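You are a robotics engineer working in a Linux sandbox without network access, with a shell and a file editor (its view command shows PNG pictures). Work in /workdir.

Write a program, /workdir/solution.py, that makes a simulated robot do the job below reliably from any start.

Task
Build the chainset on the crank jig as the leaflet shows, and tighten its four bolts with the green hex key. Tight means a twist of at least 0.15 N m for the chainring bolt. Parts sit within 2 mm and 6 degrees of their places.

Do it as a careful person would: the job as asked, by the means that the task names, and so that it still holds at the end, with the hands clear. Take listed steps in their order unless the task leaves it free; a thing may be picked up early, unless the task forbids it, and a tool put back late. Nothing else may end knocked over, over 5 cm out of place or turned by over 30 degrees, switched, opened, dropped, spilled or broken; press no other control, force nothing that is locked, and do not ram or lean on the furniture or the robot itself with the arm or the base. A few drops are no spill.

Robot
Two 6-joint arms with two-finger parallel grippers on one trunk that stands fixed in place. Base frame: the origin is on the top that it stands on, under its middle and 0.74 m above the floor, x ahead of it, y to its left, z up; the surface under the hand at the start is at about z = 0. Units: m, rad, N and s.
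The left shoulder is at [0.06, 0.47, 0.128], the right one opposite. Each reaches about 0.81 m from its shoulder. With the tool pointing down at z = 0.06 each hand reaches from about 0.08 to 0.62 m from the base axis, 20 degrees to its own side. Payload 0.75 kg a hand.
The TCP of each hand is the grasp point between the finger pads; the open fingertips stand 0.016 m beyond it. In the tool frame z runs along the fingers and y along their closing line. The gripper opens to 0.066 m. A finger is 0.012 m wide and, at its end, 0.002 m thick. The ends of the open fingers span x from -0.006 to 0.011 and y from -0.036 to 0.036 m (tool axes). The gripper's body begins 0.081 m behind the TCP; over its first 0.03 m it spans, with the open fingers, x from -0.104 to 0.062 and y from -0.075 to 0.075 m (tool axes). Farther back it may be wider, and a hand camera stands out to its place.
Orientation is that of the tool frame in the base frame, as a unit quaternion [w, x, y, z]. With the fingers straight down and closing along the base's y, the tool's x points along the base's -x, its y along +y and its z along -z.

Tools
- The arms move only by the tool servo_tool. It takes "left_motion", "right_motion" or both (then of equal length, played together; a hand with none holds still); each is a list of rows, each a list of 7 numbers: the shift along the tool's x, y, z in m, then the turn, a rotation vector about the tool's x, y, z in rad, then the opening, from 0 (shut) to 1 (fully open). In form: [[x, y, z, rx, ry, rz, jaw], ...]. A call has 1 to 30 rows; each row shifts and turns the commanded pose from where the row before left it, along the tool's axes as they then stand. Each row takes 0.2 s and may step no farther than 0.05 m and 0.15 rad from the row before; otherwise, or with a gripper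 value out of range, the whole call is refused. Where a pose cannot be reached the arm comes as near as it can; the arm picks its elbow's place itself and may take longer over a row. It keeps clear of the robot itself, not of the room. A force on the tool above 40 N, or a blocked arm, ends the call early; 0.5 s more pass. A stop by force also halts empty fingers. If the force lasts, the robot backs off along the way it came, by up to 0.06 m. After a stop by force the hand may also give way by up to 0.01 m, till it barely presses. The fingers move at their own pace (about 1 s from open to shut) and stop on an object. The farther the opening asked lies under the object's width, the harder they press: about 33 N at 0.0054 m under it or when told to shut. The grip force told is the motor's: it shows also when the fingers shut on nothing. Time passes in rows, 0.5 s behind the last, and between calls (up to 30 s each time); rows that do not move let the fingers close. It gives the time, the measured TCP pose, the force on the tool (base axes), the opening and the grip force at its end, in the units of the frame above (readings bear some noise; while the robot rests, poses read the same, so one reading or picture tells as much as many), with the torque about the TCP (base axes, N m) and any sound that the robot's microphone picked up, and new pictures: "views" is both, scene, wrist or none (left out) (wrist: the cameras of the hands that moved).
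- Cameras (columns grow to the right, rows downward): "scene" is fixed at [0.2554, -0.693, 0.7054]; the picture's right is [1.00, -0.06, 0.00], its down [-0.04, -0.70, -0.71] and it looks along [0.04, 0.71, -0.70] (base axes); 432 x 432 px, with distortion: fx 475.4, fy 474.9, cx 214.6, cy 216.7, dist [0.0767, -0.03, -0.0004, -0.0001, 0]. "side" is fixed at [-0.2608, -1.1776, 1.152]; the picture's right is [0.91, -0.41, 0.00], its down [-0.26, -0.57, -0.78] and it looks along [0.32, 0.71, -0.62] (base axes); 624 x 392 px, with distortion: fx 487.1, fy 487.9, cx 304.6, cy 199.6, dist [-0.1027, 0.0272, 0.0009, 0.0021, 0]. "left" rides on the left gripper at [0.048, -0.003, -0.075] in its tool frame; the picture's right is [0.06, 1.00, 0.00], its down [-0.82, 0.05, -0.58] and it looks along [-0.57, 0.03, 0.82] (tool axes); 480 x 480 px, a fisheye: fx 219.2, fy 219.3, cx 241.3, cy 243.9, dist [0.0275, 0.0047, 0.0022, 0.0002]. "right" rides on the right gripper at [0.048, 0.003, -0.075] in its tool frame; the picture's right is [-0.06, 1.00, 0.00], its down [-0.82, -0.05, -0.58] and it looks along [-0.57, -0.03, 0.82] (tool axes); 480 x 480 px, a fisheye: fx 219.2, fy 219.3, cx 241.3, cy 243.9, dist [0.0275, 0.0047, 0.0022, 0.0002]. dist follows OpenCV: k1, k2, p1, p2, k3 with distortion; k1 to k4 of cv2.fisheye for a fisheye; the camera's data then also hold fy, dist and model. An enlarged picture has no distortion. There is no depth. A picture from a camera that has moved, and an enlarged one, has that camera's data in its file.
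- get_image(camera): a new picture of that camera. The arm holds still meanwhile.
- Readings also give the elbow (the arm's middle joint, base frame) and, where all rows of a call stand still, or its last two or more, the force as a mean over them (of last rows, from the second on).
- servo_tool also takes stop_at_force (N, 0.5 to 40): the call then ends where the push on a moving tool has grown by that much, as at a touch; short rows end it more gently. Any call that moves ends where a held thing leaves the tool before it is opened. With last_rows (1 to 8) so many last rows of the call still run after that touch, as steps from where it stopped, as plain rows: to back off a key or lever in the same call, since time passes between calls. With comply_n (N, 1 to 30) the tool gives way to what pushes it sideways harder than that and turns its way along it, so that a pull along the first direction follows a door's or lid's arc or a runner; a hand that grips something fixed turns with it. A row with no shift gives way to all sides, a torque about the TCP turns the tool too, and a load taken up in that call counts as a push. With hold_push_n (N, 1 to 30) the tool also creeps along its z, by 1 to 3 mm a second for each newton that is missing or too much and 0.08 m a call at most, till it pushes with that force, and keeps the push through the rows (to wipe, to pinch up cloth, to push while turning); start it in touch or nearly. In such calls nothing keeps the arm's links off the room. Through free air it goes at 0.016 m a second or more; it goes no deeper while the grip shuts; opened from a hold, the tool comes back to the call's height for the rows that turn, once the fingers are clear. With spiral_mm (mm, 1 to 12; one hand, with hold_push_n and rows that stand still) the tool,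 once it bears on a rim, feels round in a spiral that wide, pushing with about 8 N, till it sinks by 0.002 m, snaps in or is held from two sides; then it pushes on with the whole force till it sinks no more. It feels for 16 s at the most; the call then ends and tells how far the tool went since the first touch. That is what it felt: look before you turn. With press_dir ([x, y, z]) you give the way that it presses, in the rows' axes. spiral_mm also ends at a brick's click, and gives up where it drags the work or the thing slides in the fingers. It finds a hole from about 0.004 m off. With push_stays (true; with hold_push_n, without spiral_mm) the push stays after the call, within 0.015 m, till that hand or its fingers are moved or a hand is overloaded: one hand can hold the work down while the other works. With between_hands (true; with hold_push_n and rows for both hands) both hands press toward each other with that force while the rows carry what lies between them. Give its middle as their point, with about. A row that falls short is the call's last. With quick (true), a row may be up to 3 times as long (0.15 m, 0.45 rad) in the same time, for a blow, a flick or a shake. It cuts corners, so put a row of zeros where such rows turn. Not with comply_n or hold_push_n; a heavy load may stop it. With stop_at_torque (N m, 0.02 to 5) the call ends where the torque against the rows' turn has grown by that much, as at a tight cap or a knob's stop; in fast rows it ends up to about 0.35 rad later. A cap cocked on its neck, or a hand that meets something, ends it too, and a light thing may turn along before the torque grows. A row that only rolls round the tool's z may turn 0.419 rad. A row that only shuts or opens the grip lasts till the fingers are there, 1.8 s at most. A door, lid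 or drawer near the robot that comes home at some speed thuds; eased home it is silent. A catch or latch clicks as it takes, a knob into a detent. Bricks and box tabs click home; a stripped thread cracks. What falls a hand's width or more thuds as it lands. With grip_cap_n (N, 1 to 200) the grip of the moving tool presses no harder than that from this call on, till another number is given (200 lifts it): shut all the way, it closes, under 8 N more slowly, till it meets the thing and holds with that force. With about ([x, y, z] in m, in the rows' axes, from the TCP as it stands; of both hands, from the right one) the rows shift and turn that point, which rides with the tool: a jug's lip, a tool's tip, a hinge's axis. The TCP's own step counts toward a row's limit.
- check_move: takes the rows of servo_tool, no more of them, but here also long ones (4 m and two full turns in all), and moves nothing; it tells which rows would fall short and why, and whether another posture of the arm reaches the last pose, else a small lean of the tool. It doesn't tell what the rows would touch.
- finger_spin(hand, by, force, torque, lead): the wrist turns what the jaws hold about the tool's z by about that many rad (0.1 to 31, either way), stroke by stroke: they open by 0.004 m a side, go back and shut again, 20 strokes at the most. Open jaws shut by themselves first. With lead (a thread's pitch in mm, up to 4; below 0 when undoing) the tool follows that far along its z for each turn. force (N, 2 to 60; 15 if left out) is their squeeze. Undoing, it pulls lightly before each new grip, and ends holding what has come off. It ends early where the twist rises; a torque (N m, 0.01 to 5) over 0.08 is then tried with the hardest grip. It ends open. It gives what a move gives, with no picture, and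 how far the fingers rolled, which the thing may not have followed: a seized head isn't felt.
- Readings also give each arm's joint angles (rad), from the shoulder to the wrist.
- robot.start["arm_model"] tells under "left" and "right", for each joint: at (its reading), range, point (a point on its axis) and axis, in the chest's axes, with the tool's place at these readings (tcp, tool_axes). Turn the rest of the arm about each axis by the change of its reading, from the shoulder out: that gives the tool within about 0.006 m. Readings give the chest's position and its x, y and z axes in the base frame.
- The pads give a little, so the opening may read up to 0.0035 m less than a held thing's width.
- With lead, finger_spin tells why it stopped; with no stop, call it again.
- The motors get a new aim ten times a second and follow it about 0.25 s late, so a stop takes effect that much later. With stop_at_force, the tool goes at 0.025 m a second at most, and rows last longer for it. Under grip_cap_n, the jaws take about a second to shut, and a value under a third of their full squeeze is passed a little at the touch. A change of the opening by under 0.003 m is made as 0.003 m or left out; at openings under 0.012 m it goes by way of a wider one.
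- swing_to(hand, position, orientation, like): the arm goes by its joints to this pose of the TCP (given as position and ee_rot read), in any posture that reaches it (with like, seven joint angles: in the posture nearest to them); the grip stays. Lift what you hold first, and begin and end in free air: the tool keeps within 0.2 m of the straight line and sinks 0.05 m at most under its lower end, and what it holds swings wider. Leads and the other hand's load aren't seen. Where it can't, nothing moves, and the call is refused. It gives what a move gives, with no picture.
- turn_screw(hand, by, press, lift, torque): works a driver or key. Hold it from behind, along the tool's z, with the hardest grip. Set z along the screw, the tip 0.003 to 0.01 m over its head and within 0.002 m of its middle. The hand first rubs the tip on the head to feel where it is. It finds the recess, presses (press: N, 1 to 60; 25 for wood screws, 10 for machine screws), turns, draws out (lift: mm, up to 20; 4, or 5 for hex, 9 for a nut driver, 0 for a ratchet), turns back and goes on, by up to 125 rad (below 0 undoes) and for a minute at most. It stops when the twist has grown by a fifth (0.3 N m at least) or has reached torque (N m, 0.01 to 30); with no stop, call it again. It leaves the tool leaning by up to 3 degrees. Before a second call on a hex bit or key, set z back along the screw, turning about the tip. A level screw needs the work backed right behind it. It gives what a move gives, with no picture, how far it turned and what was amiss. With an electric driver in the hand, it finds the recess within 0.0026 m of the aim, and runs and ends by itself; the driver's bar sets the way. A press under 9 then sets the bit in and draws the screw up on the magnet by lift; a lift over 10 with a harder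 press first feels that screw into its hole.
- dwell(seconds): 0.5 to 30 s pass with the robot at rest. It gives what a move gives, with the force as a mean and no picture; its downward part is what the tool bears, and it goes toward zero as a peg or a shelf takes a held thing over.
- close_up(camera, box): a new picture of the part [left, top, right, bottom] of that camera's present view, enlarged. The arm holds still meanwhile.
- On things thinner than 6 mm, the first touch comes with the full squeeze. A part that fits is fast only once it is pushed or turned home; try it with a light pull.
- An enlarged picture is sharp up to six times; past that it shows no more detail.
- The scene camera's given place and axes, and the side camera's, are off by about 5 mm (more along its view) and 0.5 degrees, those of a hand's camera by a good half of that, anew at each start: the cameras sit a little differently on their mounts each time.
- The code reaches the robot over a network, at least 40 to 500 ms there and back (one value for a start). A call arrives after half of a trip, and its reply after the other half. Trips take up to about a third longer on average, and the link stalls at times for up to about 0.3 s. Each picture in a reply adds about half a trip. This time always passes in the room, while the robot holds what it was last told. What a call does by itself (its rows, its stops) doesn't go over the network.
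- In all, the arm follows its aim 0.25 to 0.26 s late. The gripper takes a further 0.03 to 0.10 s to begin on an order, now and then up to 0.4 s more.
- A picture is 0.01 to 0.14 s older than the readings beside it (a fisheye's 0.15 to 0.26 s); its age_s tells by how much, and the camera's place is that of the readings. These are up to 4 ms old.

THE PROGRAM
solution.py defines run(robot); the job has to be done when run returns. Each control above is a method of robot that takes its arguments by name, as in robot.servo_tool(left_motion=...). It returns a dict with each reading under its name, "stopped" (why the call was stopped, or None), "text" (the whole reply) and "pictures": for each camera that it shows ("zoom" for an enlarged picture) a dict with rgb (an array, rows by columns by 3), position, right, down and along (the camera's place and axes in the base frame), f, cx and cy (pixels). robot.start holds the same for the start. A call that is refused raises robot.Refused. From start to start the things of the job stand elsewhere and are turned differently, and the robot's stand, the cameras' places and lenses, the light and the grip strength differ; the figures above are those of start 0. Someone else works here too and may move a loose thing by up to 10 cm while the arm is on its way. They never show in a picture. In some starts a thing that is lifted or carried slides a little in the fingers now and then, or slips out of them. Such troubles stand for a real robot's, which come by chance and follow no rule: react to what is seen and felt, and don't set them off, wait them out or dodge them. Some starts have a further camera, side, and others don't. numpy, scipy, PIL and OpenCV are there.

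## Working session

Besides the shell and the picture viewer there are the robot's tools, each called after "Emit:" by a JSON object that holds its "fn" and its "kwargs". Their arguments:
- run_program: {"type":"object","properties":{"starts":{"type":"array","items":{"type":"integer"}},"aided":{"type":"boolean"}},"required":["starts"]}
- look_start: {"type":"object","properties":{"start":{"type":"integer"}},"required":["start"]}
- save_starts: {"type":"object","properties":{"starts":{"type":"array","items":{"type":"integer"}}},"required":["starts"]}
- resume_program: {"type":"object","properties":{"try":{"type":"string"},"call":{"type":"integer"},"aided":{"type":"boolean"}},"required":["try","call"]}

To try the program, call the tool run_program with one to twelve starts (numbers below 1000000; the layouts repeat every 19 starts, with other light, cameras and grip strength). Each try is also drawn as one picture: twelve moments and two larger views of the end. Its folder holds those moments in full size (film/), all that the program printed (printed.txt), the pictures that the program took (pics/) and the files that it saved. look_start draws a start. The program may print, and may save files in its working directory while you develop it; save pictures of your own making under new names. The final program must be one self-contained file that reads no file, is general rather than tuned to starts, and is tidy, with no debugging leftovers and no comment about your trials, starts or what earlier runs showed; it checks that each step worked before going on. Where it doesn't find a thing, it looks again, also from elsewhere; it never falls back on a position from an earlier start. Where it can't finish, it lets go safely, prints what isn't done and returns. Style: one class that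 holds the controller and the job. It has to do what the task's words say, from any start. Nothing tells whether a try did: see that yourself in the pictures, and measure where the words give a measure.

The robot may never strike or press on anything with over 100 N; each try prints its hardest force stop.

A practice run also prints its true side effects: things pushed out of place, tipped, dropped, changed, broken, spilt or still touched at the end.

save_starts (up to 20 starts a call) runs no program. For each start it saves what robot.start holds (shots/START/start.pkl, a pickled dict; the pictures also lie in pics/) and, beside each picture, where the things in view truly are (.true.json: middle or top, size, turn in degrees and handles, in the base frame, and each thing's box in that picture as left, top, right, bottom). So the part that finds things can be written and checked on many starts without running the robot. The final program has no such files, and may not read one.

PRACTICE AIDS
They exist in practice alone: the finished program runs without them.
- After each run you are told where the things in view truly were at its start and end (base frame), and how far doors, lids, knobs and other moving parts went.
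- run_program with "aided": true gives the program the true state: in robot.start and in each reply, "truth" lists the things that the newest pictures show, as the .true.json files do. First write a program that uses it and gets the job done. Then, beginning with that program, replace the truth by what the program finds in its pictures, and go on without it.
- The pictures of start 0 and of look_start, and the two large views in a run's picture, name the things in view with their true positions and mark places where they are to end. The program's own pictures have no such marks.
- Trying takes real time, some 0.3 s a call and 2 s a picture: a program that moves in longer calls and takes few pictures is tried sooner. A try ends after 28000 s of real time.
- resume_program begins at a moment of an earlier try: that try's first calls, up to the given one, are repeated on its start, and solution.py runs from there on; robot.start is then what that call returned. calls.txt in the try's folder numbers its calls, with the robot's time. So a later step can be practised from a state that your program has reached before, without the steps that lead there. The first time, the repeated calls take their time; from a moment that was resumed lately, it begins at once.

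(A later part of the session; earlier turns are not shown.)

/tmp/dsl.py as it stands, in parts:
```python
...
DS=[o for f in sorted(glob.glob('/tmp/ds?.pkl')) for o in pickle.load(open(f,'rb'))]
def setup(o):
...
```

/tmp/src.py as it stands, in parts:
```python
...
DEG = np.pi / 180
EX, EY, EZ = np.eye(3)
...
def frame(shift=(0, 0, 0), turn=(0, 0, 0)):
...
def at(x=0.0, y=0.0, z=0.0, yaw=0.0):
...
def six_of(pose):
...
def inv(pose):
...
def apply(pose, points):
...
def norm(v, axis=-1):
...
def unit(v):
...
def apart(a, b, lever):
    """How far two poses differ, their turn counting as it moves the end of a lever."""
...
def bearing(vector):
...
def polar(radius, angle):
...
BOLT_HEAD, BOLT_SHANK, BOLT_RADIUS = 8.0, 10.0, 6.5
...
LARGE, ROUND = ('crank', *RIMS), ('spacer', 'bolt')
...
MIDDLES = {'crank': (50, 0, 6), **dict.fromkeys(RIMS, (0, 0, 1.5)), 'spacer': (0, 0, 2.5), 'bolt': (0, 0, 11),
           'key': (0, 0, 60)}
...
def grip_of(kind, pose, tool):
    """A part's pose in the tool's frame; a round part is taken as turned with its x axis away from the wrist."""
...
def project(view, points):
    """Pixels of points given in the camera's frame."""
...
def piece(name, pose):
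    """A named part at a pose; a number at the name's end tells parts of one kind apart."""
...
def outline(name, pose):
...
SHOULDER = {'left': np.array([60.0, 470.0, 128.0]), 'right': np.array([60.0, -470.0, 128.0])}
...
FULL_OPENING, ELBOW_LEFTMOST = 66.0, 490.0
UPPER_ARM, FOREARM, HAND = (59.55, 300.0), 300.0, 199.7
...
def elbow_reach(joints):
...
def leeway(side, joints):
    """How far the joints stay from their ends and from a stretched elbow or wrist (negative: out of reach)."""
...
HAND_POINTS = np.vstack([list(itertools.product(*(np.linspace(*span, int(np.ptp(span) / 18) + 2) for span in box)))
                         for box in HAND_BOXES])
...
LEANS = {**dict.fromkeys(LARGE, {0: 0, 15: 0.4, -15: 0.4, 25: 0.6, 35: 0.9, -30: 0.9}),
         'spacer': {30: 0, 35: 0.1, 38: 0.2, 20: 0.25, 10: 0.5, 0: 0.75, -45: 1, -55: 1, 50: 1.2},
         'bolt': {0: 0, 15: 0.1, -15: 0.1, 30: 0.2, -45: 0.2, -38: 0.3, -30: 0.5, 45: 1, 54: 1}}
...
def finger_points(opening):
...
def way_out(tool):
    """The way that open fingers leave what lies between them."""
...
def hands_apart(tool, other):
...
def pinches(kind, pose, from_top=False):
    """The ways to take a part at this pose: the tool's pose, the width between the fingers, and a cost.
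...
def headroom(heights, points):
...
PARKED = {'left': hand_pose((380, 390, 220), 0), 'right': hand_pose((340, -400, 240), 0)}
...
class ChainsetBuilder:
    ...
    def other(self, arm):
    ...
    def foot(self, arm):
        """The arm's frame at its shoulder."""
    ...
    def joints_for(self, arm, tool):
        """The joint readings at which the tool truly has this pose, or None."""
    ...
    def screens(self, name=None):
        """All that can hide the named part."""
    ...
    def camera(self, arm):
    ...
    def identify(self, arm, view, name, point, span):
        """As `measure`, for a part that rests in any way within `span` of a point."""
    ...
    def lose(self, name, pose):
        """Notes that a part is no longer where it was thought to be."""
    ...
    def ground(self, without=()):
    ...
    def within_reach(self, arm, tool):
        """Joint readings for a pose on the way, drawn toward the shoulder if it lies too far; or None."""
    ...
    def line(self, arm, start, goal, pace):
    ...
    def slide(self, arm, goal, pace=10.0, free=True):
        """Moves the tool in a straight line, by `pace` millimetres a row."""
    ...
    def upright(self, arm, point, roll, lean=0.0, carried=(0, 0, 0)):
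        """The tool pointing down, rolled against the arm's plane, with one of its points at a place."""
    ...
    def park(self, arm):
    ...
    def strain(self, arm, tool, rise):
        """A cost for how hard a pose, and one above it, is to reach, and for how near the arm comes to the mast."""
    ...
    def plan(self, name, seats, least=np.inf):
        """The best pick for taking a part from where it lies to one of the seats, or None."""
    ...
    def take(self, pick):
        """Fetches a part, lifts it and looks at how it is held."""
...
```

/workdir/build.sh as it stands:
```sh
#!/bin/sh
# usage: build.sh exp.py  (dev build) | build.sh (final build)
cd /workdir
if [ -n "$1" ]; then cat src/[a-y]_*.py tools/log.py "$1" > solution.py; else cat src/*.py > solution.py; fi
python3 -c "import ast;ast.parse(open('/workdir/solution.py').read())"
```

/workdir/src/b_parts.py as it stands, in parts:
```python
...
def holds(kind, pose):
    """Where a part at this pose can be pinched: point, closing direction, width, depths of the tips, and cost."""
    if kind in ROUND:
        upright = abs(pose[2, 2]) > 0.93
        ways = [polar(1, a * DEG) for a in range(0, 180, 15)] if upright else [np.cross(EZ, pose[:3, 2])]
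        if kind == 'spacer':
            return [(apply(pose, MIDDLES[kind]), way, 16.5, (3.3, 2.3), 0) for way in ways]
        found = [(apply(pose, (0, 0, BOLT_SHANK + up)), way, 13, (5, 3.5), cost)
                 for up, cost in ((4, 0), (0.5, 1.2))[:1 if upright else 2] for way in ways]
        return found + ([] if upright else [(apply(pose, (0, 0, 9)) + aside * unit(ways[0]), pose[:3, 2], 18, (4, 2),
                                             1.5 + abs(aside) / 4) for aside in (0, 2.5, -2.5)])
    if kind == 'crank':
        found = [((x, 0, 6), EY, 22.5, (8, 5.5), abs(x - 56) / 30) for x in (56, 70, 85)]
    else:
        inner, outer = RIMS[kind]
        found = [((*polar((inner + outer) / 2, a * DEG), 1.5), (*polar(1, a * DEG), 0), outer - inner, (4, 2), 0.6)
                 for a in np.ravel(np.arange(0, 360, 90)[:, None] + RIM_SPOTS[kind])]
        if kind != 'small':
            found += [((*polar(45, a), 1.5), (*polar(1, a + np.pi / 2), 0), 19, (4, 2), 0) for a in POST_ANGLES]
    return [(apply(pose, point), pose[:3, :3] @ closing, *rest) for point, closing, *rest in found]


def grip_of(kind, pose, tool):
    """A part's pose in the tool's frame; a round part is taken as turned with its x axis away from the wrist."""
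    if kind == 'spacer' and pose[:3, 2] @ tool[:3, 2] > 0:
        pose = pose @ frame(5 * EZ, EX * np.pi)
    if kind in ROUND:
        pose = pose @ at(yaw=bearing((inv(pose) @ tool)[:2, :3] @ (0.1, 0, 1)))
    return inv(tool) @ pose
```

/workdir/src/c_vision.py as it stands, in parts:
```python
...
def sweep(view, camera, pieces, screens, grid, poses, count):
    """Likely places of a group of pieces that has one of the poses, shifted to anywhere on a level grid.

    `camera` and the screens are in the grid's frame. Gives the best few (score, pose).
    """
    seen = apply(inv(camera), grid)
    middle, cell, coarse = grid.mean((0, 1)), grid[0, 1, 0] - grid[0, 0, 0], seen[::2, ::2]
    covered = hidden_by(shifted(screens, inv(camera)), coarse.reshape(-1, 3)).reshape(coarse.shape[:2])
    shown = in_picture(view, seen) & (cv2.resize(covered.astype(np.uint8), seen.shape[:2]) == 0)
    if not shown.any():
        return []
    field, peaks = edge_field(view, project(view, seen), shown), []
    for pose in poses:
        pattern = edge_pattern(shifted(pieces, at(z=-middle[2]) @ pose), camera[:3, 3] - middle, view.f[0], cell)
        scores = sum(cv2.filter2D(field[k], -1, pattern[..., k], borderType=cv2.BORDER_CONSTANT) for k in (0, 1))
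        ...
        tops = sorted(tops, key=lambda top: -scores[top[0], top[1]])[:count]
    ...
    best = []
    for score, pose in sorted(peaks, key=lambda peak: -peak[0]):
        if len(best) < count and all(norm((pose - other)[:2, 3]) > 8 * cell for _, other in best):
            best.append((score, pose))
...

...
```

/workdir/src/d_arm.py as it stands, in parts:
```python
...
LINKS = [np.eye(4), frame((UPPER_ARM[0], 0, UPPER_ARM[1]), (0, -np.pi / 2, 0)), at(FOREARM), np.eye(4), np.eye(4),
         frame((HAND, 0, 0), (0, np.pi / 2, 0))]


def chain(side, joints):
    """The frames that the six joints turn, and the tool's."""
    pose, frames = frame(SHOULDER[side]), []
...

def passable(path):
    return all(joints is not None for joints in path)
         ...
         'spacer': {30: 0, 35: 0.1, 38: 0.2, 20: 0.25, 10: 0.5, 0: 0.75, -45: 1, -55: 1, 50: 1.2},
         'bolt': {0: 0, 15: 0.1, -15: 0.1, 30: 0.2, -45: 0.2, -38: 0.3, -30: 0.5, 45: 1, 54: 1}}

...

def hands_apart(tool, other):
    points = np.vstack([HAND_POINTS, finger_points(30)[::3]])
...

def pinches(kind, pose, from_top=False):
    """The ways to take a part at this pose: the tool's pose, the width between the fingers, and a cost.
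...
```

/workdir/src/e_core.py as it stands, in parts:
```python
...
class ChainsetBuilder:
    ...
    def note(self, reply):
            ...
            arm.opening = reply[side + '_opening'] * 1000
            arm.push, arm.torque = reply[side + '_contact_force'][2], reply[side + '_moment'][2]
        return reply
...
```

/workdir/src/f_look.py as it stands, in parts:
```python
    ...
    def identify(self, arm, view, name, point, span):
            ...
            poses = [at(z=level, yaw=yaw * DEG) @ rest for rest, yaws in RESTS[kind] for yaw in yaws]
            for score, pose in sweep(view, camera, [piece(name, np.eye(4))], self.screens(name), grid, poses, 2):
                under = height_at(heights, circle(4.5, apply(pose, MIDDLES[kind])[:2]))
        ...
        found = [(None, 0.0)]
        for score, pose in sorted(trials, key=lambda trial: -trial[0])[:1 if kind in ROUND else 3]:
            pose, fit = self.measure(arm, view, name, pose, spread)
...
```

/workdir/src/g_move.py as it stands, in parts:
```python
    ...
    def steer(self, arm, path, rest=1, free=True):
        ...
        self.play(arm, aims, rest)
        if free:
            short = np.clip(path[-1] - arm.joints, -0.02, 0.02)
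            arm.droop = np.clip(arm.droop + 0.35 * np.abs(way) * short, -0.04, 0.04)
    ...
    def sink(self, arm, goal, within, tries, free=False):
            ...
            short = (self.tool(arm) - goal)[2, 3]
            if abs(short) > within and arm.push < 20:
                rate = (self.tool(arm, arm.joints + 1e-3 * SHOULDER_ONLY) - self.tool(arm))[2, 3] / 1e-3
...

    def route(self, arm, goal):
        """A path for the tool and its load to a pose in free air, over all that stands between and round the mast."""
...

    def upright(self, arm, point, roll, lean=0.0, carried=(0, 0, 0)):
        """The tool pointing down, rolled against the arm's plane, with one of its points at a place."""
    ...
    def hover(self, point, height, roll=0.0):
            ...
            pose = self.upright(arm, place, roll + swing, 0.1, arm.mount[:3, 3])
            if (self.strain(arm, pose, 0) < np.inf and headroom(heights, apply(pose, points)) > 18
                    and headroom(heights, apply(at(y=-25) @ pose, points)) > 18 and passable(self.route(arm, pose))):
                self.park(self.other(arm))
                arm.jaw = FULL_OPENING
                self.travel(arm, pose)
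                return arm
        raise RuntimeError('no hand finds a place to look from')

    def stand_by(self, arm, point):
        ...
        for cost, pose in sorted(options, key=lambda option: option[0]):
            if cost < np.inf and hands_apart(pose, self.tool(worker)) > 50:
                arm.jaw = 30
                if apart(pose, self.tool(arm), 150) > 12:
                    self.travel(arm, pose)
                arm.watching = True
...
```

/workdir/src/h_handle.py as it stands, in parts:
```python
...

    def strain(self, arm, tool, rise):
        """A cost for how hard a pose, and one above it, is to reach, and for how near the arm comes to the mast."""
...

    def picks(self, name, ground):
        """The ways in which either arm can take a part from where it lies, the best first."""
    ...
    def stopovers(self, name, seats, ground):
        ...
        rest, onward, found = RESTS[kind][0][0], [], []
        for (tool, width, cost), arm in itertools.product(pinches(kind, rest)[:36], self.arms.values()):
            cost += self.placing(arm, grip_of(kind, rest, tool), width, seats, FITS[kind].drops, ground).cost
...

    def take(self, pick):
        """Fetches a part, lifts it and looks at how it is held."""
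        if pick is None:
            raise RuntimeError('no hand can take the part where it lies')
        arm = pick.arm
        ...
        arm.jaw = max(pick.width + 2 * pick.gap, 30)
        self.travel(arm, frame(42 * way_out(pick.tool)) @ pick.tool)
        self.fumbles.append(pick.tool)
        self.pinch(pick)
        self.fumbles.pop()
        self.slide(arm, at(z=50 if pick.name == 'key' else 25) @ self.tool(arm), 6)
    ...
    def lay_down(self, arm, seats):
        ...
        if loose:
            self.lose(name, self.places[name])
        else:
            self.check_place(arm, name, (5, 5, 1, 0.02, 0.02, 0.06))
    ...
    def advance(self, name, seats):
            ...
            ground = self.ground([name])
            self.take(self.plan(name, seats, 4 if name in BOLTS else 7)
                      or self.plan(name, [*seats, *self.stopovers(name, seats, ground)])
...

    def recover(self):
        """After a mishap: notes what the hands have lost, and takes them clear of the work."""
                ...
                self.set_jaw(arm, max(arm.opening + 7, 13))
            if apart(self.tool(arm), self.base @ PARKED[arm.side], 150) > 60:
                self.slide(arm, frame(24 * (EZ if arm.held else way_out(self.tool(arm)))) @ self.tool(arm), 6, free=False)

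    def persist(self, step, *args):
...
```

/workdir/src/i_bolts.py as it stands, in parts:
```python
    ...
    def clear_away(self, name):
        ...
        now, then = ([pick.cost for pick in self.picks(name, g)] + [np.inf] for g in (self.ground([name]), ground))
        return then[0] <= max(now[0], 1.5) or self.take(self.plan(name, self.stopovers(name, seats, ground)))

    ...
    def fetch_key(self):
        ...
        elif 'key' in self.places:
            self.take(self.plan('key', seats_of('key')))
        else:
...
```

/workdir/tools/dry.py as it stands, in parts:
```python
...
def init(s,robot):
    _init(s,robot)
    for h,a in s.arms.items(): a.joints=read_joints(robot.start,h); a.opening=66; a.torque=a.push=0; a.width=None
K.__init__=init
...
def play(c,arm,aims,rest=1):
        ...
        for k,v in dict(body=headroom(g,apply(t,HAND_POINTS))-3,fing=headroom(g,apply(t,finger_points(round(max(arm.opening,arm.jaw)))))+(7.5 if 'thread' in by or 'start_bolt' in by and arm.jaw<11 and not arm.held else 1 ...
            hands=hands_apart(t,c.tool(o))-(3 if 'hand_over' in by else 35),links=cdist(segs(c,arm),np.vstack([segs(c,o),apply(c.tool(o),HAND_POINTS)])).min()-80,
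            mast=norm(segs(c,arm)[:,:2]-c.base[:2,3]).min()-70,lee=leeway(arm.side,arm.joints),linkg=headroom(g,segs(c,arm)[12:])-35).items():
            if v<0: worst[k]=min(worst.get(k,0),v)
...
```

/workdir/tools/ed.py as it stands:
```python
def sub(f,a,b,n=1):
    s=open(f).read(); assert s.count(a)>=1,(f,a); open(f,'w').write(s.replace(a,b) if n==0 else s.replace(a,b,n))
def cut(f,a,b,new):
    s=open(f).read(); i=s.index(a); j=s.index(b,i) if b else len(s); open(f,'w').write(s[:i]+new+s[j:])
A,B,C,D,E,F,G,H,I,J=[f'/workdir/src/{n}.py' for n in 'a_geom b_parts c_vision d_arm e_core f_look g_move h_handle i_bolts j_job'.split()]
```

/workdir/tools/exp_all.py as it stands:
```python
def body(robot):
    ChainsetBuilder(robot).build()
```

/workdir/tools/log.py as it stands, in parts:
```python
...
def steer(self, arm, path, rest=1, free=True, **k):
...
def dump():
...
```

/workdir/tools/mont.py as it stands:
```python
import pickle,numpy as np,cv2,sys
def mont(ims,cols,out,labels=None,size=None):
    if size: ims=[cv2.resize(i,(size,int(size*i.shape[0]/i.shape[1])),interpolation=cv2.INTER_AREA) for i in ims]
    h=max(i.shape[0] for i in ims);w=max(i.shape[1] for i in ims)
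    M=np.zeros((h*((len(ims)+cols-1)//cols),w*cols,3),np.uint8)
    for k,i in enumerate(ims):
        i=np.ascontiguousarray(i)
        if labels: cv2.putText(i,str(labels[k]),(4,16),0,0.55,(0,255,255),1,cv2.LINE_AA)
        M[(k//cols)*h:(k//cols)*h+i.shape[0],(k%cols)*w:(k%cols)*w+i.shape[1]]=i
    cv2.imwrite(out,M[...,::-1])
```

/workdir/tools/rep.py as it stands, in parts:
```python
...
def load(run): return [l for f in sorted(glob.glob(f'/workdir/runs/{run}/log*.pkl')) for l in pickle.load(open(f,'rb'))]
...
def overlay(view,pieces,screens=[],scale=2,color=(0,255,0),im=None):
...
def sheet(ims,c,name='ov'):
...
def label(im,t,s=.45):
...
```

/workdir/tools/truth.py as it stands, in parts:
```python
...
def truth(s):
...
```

```bash
cd /workdir && cat > /tmp/e6.py <<'EOF'
exec(open('/workdir/tools/ed.py').read())
# identify
sub(C,"all(norm((pose - other)[:2, 3]) > 8 * cell for _, other in best)","all(apart(pose, other, 12) > 8 * cell for _, other in best)")
sub(F,"self.screens(name), grid, poses, 2):","self.screens(name), grid, poses, 4):")
sub(F,"[:1 if kind in ROUND else 3]:","[:1 if kind == 'spacer' else 4]:")
# own body
sub(D,'''def passable(path):''','''def own_gap(joints, tool):
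    """How far the hand stays from its own arm's foot and upper arm; the tool's pose is taken from the shoulder."""
    points, upper = apply(tool, HAND_CORNERS), np.r_[polar(np.sin(joints[1]), joints[0]), np.cos(joints[1])]
    beside = points - np.outer(np.clip(points @ upper, 0, UPPER_ARM[1]), upper)
    return min(norm(beside).min() - 82, norm(points + 84 * EZ).min() - 140)


def passable(path):''')
sub(D,'''         frame((HAND, 0, 0), (0, np.pi / 2, 0))]
''','''         frame((HAND, 0, 0), (0, np.pi / 2, 0))]
FOREARM_POINTS = np.array(list(itertools.product(np.linspace(0, FOREARM, 11), (-22, 22), (-22, 22))))
HAND_CORNERS = np.array([(0, 55, -92), (0, -55, -92), (-85, 0, -129), (34, 0, -120), (0, 37, -36), (0, -37, -36),
                         (0, 0, -170)])
''')
cut(D,"def hands_apart(","def pinches(","")
sub(D,"'bolt': {0: 0, 15: 0.1, -15: 0.1, 30: 0.2, -45: 0.2, -38: 0.3, -30: 0.5, 45: 1, 54: 1}}","'bolt': {0: 0, 15: 0.1, -15: 0.1, 30: 0.2, -45: 0.2, -38: 0.3, -30: 0.5, 37: 0.5, 45: 1, 54: 1}}")
sub(H,"pinches(kind, rest)[:36]","pinches(kind, rest)[:4 * len(LEANS[kind])]")
cut(H if 'def strain' in open(H).read() else E,"    def strain(","    def picks",'''    def strain(self, arm, tool, back):
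        """A cost for how hard a pose, and one on the way out of it, is to reach past the mast and the arm itself."""
        cost = 0
        for shift in (0, back)[:1 + bool(back)]:
            pose = frame(shift * np.r_[1.4 * way_out(tool)[:2], 1]) @ tool
            joints = self.joints_for(arm, pose) if tool[2, 2] < 0.3 else None
            ease = leeway(arm.side, joints) + 0.05 * bool(shift)
            if ease > 0.07:
                forearm = np.linspace(SHOULDER[arm.side], apply(inv(self.base) @ pose, -HAND * EZ), 20)
                ease, gap = min(ease, (norm(forearm[:, :2]).min() - 95) / 100), own_gap(joints, inv(self.foot(arm)) @ pose)
            if ease <= 0.07 or gap < -6:
                return np.inf
            cost = max(cost, 6 * max(0, 0.4 - ease) + max(0, 24 - gap) / 5 + 0.05 * abs(joints[5]))
        return cost

''')
sub(H,'''        self.travel(arm, frame(42 * way_out(pick.tool)) @ pick.tool)
        self.fumbles.append(pick.tool)
''','''        self.fumbles.append(pick.tool)
        self.travel(arm, frame(42 * way_out(pick.tool)) @ pick.tool)
''')
# skewed holds
cut(B,"        found = [(apply(pose, (0, 0, BOLT_SHANK + up)), way, 13","    if kind == 'crank':",'''        if upright:
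            return [(apply(pose, (0, 0, BOLT_SHANK + 4)), way, 13, (5, 3.5), 0) for way in ways]
        across = [(apply(pose, (0, 0, BOLT_SHANK + up)), apply(at(yaw=skew * DEG), ways[0]), 13, (5, 3.5), cost)
                  for up, skew, cost in ((4, 0, 0), (0.5, 0, 1.2), (4, 24, 2.5), (4, -24, 2.5))]
        return across + [(apply(pose, (0, 0, 9)) + aside * unit(ways[0]), pose[:3, 2], 18, (4, 2), 1.5 + abs(aside) / 4)
                         for aside in (0, 2.5, -2.5)]
''')
cut(B,"def grip_of(",None,'''def grip_of(kind, pose, tool):
    """A part's pose in the tool's frame once the fingers have squared it up.

    A round part is taken as turned with its x axis away from the wrist.
    """
    grip = inv(tool) @ pose
    if kind == 'spacer' and grip[2, 2] > 0:
        grip = grip @ frame(5 * EZ, EX * np.pi)
    if kind == 'bolt' and abs(grip[1, 2]) < 0.7:
        head = apply(grip, (0, 0, BOLT_SHANK + 4))
        grip = frame(head, np.cross(grip[:3, 2], unit(grip[:3, 2] * (1, 0, 1)))) @ frame(-head) @ grip
    if kind in ROUND:
        grip = grip @ at(yaw=bearing(inv(grip)[:2, :3] @ (0.1, 0, 1)))
    return grip


''')
# force
sub(E,'''            arm.push, arm.torque = reply[side + '_contact_force'][2], reply[side + '_moment'][2]''','''            arm.force, arm.torque = norm(reply[side + '_contact_force']), reply[side + '_moment'][2]''')
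sub(G,"        if free:\n","        if free and arm.force < 15:\n")
sub(G,"arm.push < 20","arm.force < 20")
# route
cut(G,"    def route(","    def upright(",'''    def flank(self, arm, joints):
        """Points on the forearm, the hand and its load."""
        links = self.links(arm, joints)
        return np.vstack([apply(links[2], FOREARM_POINTS), apply(links[-1] @ arm.trim, self.bulk(arm)[::2])])

    def bulk(self, arm):
        """Points on the hand and its load, in the tool's frame."""
        return np.vstack([HAND_POINTS, finger_points(max(arm.opening, arm.jaw)),
                          outline(arm.held, arm.grip) if arm.held else np.zeros((0, 3))])

    def gap(self, arm, joints):
        """How far the arm stays from the other one at these readings."""
        return cdist(self.flank(arm, joints), self.flank(self.other(arm), self.other(arm).joints)).min()

    def route(self, arm, goal):
        """A path for the tool and its load to a pose in free air: over the bench, round the mast and the other arm."""
        start, end = self.tool(arm), self.within_reach(arm, goal)
        if end is None:
            return [None]
        step = six_of(inv(start) @ goal)
        count = int(max(norm(step[:3]) / 24, norm(step[3:]) / 0.09, np.abs(end - arm.joints).max() / 0.09)) + 1
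        shares = np.linspace(0, 1, 3 * count + 1)
        shares = 0.5 * shares + 0.5 * np.sin(shares * np.pi / 2) ** 2
        direct = [(self.tool(arm, arm.joints + (end - arm.joints) * share), abs(np.sin(np.pi * share)) ** 0.7)
                  for share in shares]
        heights, points, away = self.ground()[10], self.bulk(arm), np.sign(self.foot(arm)[0, 3])
        best, widest = [None], min(20, self.gap(arm, arm.joints) - 3)
        enough = min(45, self.gap(arm, arm.joints) - 3, self.gap(arm, end) - 3)
        for aside in (0, 70, 140):
            routes = []
            for forth in (0, 50, 110, 180):
                poses = [at(bulge * away * aside, bulge * forth) @ pose for pose, bulge in direct]
                cruise = max(pose[2, 3] + 16 - headroom(heights, apply(pose, points)) for pose in poses)
                routes.append((cruise + 0.3 * forth, [at(z=max(0, cruise - pose[2, 3])) @ pose for pose in poses[::3]]))
            for _, poses in sorted(routes, key=lambda route: route[0]):
                path = self.line(arm, start, poses[0], 15) + [self.within_reach(arm, pose) for pose in poses[1:]]
                path += self.line(arm, poses[-1], self.tool(arm, end), 15)
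                gap = min(self.gap(arm, joints) for joints in path) if passable(path) else -np.inf
                if gap > max(widest, enough):
                    return path
                if gap > widest:
                    best, widest = path, gap
        return best

    def travel(self, arm, goal):
        path = self.route(arm, goal)
        if self.other(arm).watching and not passable(path):
            self.other(arm).watching = False
            self.park(self.other(arm))
            path = self.route(arm, goal)
        self.steer(arm, path)

''')
sub(G,'''            if cost < np.inf and hands_apart(pose, self.tool(worker)) > 50:
                arm.jaw = 30
''','''            arm.jaw = 30
            if cost < np.inf and self.gap(arm, self.joints_for(arm, pose)) > 50 and passable(self.route(arm, pose)):
''')
sub(G,'''            if (self.strain(arm, pose, 0) < np.inf and headroom(heights, apply(pose, points)) > 18
                    and headroom(heights, apply(at(y=-25) @ pose, points)) > 18 and passable(self.route(arm, pose))):
                self.park(self.other(arm))
                arm.jaw = FULL_OPENING
                self.travel(arm, pose)
                return arm
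''','''            if (self.strain(arm, pose, 0) < 2.5
                    and min(headroom(heights, apply(at(y=y) @ pose, points)) for y in (0, -25)) > 18):
                self.park(self.other(arm))
                arm.jaw = FULL_OPENING
                if passable(self.route(arm, pose)):
                    self.travel(arm, pose)
                    return arm
''')
sub(H,'''            if apart(self.tool(arm), self.base @ PARKED[arm.side], 150) > 60:
                self.slide(arm, frame(24 * (EZ if arm.held else way_out(self.tool(arm)))) @ self.tool(arm), 6, free=False)
''','''            if apart(self.tool(arm), self.base @ PARKED[arm.side], 150) > 60:
                self.back_off(arm)
''')
sub(H,'''    def recover(self):''','''    def back_off(self, arm):
        """Takes the hand a little way out of the work, or sideways where it is up against either arm."""
        tool, options = self.tool(arm), []
        ways = [EZ if arm.held else way_out(tool)] + [np.r_[polar(1, k * np.pi / 4), 0.3] for k in range(8)]
        for k, way in enumerate(ways):
            path = self.line(arm, tool, frame(24 * way) @ tool, 6)
            if passable(path):
                own = own_gap(path[-1], inv(self.foot(arm)) @ self.tool(arm, path[-1]))
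                options.append((min(self.gap(arm, path[-1]), own + 12, 30) - 10 * bool(k), path))
        self.steer(arm, max(options, key=lambda option: option[0], default=(0, [None]))[1], free=False)

    def recover(self):''')
sub('/workdir/tools/dry.py',"a.torque=a.push=0","a.torque=a.force=0")
sub('/workdir/tools/dry.py',"hands=hands_apart(t,c.tool(o))-(3 if 'hand_over' in by else 35)","own=own_gap(arm.joints,inv(c.foot(arm))@t)-14,hands=c.gap(arm,arm.joints)-(0 if 'hand_over' in by else 35)")
EOF
python3 /tmp/e6.py; cat tools/sim.py | head -30; grep -n "push" src/*.py tools/log.py
cat > /tmp/d5.py <<'EOF'
import sys
exec(open('/tmp/d3a.py').read())
half=int(sys.argv[1]); out={}
t=time.time()
for i,o in enumerate(DS):
    if i%2!=half: continue
    c,arm,v=setup(o)
    try: pose,score=c.identify(arm,v,o['name'],o['point'],o['span'])
    except KeyError: print(o.keys()); raise
    out[i]=(pose,score)
pickle.dump(out,open(f'/tmp/id{half}.pkl','wb')); print(time.time()-t,len(out))
EOF
export OMP_NUM_THREADS=1; sed -i '1i import time' /tmp/d5.py; (timeout 560 python3 /tmp/d5.py 0 & timeout 560 python3 /tmp/d5.py 1; wait)
```

```text
# offline controller for planning checks
import sys,pickle,time,glob
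sys.path.insert(0,'/workdir/tools')
from truth import truth
open('/tmp/src.py','w').write(_s:=''.join(open(f).read() for f in sorted(glob.glob('/workdir/src/[a-y]_*.py')))); exec(compile(_s,'/tmp/src.py','exec'))
np.set_printoptions(precision=2,suppress=True,linewidth=200)
def offline(s):
    c=ChainsetBuilder(Record(start=pickle.load(open(f'/workdir/shots/{s}/start.pkl','rb'))))
    b=[t for t in truth(s) if t['name']=='chainset board'][0]; c.base=inv(at(b['centre'][0]*1e3,b['centre'][1]*1e3,0,b['yaw']*DEG))
    c.tb=np.array([apply(c.base,np.array(t['centre'])*1e3) for t in truth(s) if 'bolt' in t['name']])
    return c
def stacked(c):
    c.places['crank']=JIG_HUB
    for n in RIMS: c.places[n]=JIG_HUB@at(z=STACK[n])
    for k in range(4): c.places[f'spacer{k}']=JIG_HUB@at(*POSTS[k],STACK['spacer'])
282.4458873271942 433
282.8937191963196 433
```

```bash
cd /workdir && export OMP_NUM_THREADS=1; cat > /tmp/d6.py <<'EOF'
exec(open('/tmp/d3a.py').read())
O={**pickle.load(open('/tmp/id0.pkl','rb')),**pickle.load(open('/tmp/id1.pkl','rb'))}
print(DS[0].keys())
pos=[i for i in O if 'ax' in DS[i]]
e={i:np.arccos(np.clip(DS[i]['ax']@O[i][0][:3,2],-1,1))/DEG for i in pos if O[i][0] is not None}
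print(len(pos),'none',len(pos)-len(e),'wrong',[(i,DS[i]['run'],DS[i]['l']['n'],round(v),round(O[i][1],2)) for i,v in e.items() if v>12])
print('pos score pct',np.percentile([O[i][1] for i in pos],[0,1,3,10,50]))
neg=[i for i in O if 'ax' not in DS[i]]
print('neg',len(neg),[(DS[i]['run'],DS[i]['l']['n'],round(O[i][1],2)) for i in sorted(neg,key=lambda i:-O[i][1])[:16]])
ims=[]
for i in sorted(neg,key=lambda i:-O[i][1])[:12]:
    c,arm,v=setup(DS[i]); p=inv(c.camera(arm))@O[i][0]; im=overlay(v,[piece('bolt',p)],scale=1); u=project(v,apply(p,MIDDLES['bolt'])); ims.append(label(cv2.resize(cv2.getRectSubPix(im,(200,200),tuple(map(float,u))),(240,240)),'%s %.2f'%(DS[i]['l']['n'],O[i][1])))
sheet(ims,4)
EOF
python3 /tmp/d6.py
```

```text
dict_keys(['run', 'l', 'name', 'point', 'span', 'true', 'tb', 'ax'])
449 none 0 wrong [(586, '026_start13', 326, 179, np.float64(0.48)), (225, '025_start5', 22, 180, np.float64(0.46)), (327, '025_start7', 618, 176, np.float64(0.45))]
pos score pct [0.34 0.38 0.41 0.44 0.53]
neg 417 [('025_start12', 104, np.float64(0.41)), ('026_start2', 74, np.float64(0.38)), ('026_start2', 72, np.float64(0.38)), ('026_start13', 48, np.float64(0.37)), ('026_start2', 78, np.float64(0.36)), ('026_start10', 69, np.float64(0.36)), ('026_start1', 40, np.float64(0.34)), ('026_start1', 47, np.float64(0.34)), ('026_start10', 37, np.float64(0.34)), ('026_start13', 38, np.float64(0.34)), ('026_start6', 46, np.float64(0.34)), ('025_start17', 49, np.float64(0.33)), ('026_start11', 34, np.float64(0.32)), ('026_start14', 35, np.float64(0.32)), ('026_start2', 83, np.float64(0.32)), ('026_start4', 37, np.float64(0.32))]
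```

View /workdir/pics/ov.png

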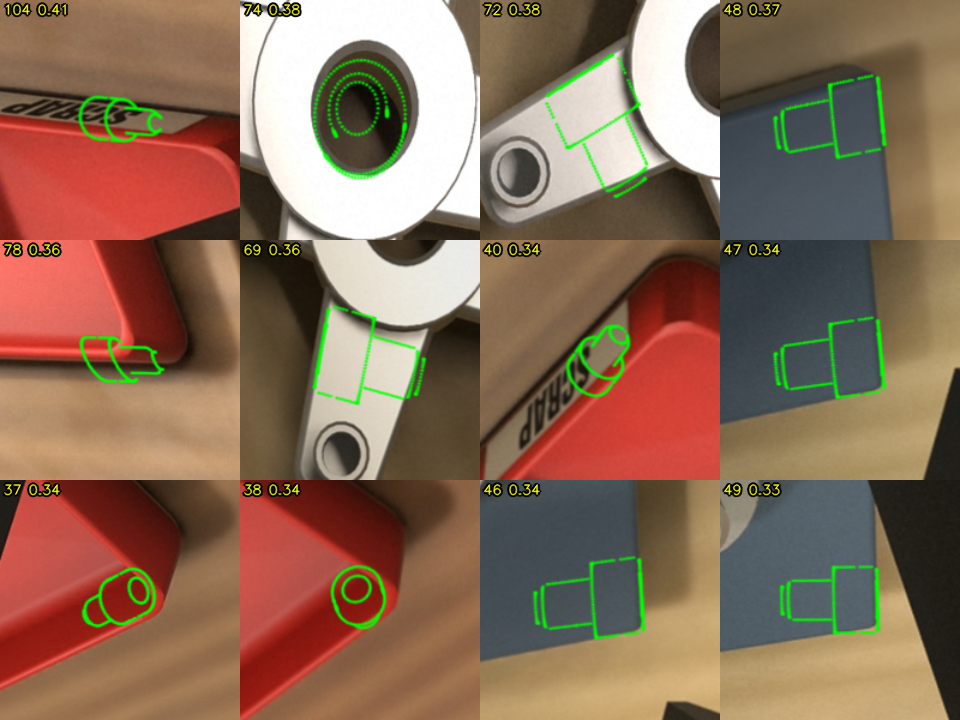

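```bash
cd /workdir && export OMP_NUM_THREADS=1; (timeout 570 python3 tools/dry.py 3 4 15 18 > /tmp/o1.txt 2>&1 & timeout 570 python3 tools/dry.py 10 14 29 33 > /tmp/o2.txt 2>&1; wait); cat /tmp/o1.txt /tmp/o2.txt | grep -v "'fing'.*\(pinch<take\|let_go\)" | cut -c1-190
```

```text
The chainset is built and its four bolts are tight.
== 3 calls 443 clock 1176 cpu 51 laydowns 0
    [184 475s] WARN left {'lee': -0.28} steer<steer<travel<stand_by<fit_on<advance<start_bolt
    warns 7
The chainset is built and its four bolts are tight.
== 4 calls 471 clock 1254 cpu 59 laydowns 2
    [180 479s] WARN right {'own': -0.85} steer<steer<sink<pinch<pinch<take<advance
    warns 5
The chainset is built and its four bolts are tight.
== 15 calls 465 clock 1220 cpu 55 laydowns 1
    warns 3
The chainset is built and its four bolts are tight.
== 18 calls 479 clock 1239 cpu 58 laydowns 2
    [332 893s] WARN right {'own': -1.42} steer<steer<travel<take<fetch_key<tighten<persist
    warns 4
The chainset is built and its four bolts are tight.
== 10 calls 476 clock 1239 cpu 60 laydowns 2
    warns 3
The chainset is built and its four bolts are tight.
== 14 calls 469 clock 1215 cpu 60 laydowns 2
    warns 3
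The chainset is built and its four bolts are tight.
== 29 calls 461 clock 1198 cpu 53 laydowns 1
    warns 3
The chainset is built and its four bolts are tight.
== 33 calls 470 clock 1202 cpu 56 laydowns 2
    [230 597s] WARN right {'own': -5.61} steer<steer<travel<take<advance<start_bolt<persist
    [231 599s] WARN right {'own': -12.38} steer<steer<slide<pinch<pinch<take<advance
    [232 600s] WARN right {'own': -14.07} steer<steer<slide<pinch<pinch<take<advance
    [233 602s] WARN right {'own': -11.74} steer<steer<settle<pinch<pinch<take<advance
    [234 603s] WARN right {'own': -14.31} steer<steer<sink<pinch<pinch<take<advance
    [236 607s] WARN right {'own': -13.93} steer<steer<slide<take<advance<start_bolt<persist
    warns 10
```

```bash
cd /workdir && export OMP_NUM_THREADS=1; cat > /tmp/a.py <<'EOF'
exec(open('/workdir/tools/rep.py').read())
for s in range(19):
    T=truth(s); b=[t for t in T if t['name']=='chainset board'][0]; B=inv(at(b['centre'][0]*1e3,b['centre'][1]*1e3,0,b['yaw']*DEG))
    if s==0: print([t['name'] for t in T]); print(T[0])
    print(s,[(t['name'],np.rint(apply(B,np.array(t.get('centre',t.get('top')))*1e3)).astype(int).tolist(),np.rint(np.array(t['size'])*1e3).astype(int).tolist()) for t in T if not any(w in t['name'] for w in ('bolt','spacer','ring','crank','board','key','guard','leaflet'))])
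EOF
python3 /tmp/a.py
```

```text
['crank arm', 'chain guard', 'big chainring', 'small chainring', 'chainring spacer', 'chainring spacer', 'chainring spacer', 'chainring spacer', 'chainring bolt', 'chainring bolt', 'chainring bolt', 'chainring bolt', 'chainset board', 'crank jig', 'hex key', 'chainset leaflet']
{'name': 'crank arm', 'centre': [0.458, 0.05, 0.037], 'size': [0.215, 0.073, 0.033], 'yaw': -84.0, 'tilt': 0, 'foot_top_z': [0.02, 0.053], 'box': [326, 175, 365, 215]}
0 []
1 []
2 []
3 []
4 []
5 []
6 []
7 []
8 []
9 []
10 []
11 []
12 []
13 []
14 []
15 []
16 []
17 []
18 []
```

```bash
cd /workdir && export OMP_NUM_THREADS=1; cat > /tmp/e7.py <<'EOF'
exec(open('/workdir/tools/ed.py').read())
cut(G,"    def gap(self, arm, joints):","    def route(",'''    def gap(self, arm, joints):
        """The arm's distance from the other one at these readings; less if it is near itself or its joints' ends."""
        other, tool = self.other(arm), inv(self.foot(arm)) @ self.tool(arm, joints)
        return min(cdist(self.flank(arm, joints), self.flank(other, other.joints)).min(),
                   28 + own_gap(joints, tool), 50 + 140 * leeway(arm.side, joints))

''')
sub(H,'''                own = own_gap(path[-1], inv(self.foot(arm)) @ self.tool(arm, path[-1]))
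                options.append((min(self.gap(arm, path[-1]), own + 12, 30) - 10 * bool(k), path))
''','''                options.append((min(self.gap(arm, path[-1]), 36) - 10 * bool(k), path))
''')
sub('/workdir/tools/dry.py',"lee=leeway(arm.side,arm.joints)","lee=leeway(arm.side,arm.joints),elb=500-SHOULDER[arm.side][1]-np.sin(q[0])*elbow_reach(q)")
EOF
python3 /tmp/e7.py; (timeout 570 python3 tools/dry.py 3 0 1 2 5 6 7 8 > /tmp/o1.txt 2>&1 & timeout 570 python3 tools/dry.py 18 9 11 12 13 16 17 48 > /tmp/o2.txt 2>&1; wait); cat /tmp/o1.txt /tmp/o2.txt | grep -v "'fing'.*\(pinch<take\|let_go\)" | grep -v "is built" | cut -c1-190
```

```text
== 3 calls 443 clock 1172 cpu 47 laydowns 0
    [184 472s] WARN left {'lee': -0.03} steer<steer<travel<stand_by<fit_on<advance<start_bolt
    warns 7
== 0 calls 447 clock 1171 cpu 44 laydowns 0
    warns 4
== 1 calls 460 clock 1191 cpu 48 laydowns 1
    warns 5
== 2 calls 461 clock 1202 cpu 47 laydowns 1
    warns 4
== 5 calls 475 clock 1222 cpu 51 laydowns 2
    [197 476s] WARN right {'fing': -2.42} steer<steer<slide<take<advance<start_bolt<persist
    warns 6
== 6 calls 462 clock 1196 cpu 48 laydowns 1
    warns 3
== 7 calls 474 clock 1237 cpu 53 laydowns 2
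    warns 3
== 8 calls 476 clock 1245 cpu 51 laydowns 2
    warns 3
== 18 calls 479 clock 1239 cpu 55 laydowns 2
    [332 893s] WARN right {'own': -1.42} steer<steer<travel<take<fetch_key<tighten<persist
    warns 4
== 9 calls 477 clock 1229 cpu 52 laydowns 2
    warns 4
== 11 calls 448 clock 1172 cpu 43 laydowns 0
    warns 3
== 12 calls 491 clock 1263 cpu 55 laydowns 3
    warns 3
== 13 calls 462 clock 1193 cpu 48 laydowns 1
    warns 3
== 16 calls 478 clock 1260 cpu 54 laydowns 2
    warns 3
== 17 calls 462 clock 1192 cpu 46 laydowns 1
    [181 458s] WARN right {'own': -0.4} steer<steer<slide<pinch<pinch<take<advance
    [183 461s] WARN right {'own': -0.55} steer<steer<sink<pinch<pinch<take<advance
    [185 465s] WARN right {'own': -0.24} steer<steer<slide<take<advance<start_bolt<persist
    warns 6
== 48 calls 448 clock 1155 cpu 45 laydowns 0
    warns 3
```

```bash
cd /workdir && export OMP_NUM_THREADS=1; cat > /tmp/e8.py <<'EOF'
exec(open('/workdir/tools/ed.py').read())
sub(H,'''    def take(self, pick):''','''    def take(self, name, pick):''')
sub(H,'''            raise RuntimeError('no hand can take the part where it lies')''','''            self.lose(name, self.places[name])
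            raise RuntimeError(f'no hand can take {name} where it lies')''')
sub(H,'''            self.take(self.plan(name, seats, 4''','''            self.take(name, self.plan(name, seats, 4''')
sub(I,"self.take(self.plan(name, self.stopovers","self.take(name, self.plan(name, self.stopovers")
sub(I,"self.take(self.plan('key'","self.take('key', self.plan('key'")
EOF
python3 /tmp/e8.py; timeout 300 python3 tools/dry.py 10 | tail -3; cp tools/exp_all.py exp.py; ./build.sh exp.py; rm -rf /tmp/src_029; cp -r src /tmp/src_029; du -sh runs; df -h /workdir | tail -1
```

```text
    [333 887s] WARN right {'fing': -31.01} steer<steer<slide<pinch<pinch<take<fetch_key
    [472 1221s] WARN right {'fing': -31.19} steer<steer<slide<let_go<fit_on<advance<put_key_back
    warns 3
3.6G	runs
/dev/vda        252G  5.4G   76G   7% /
```

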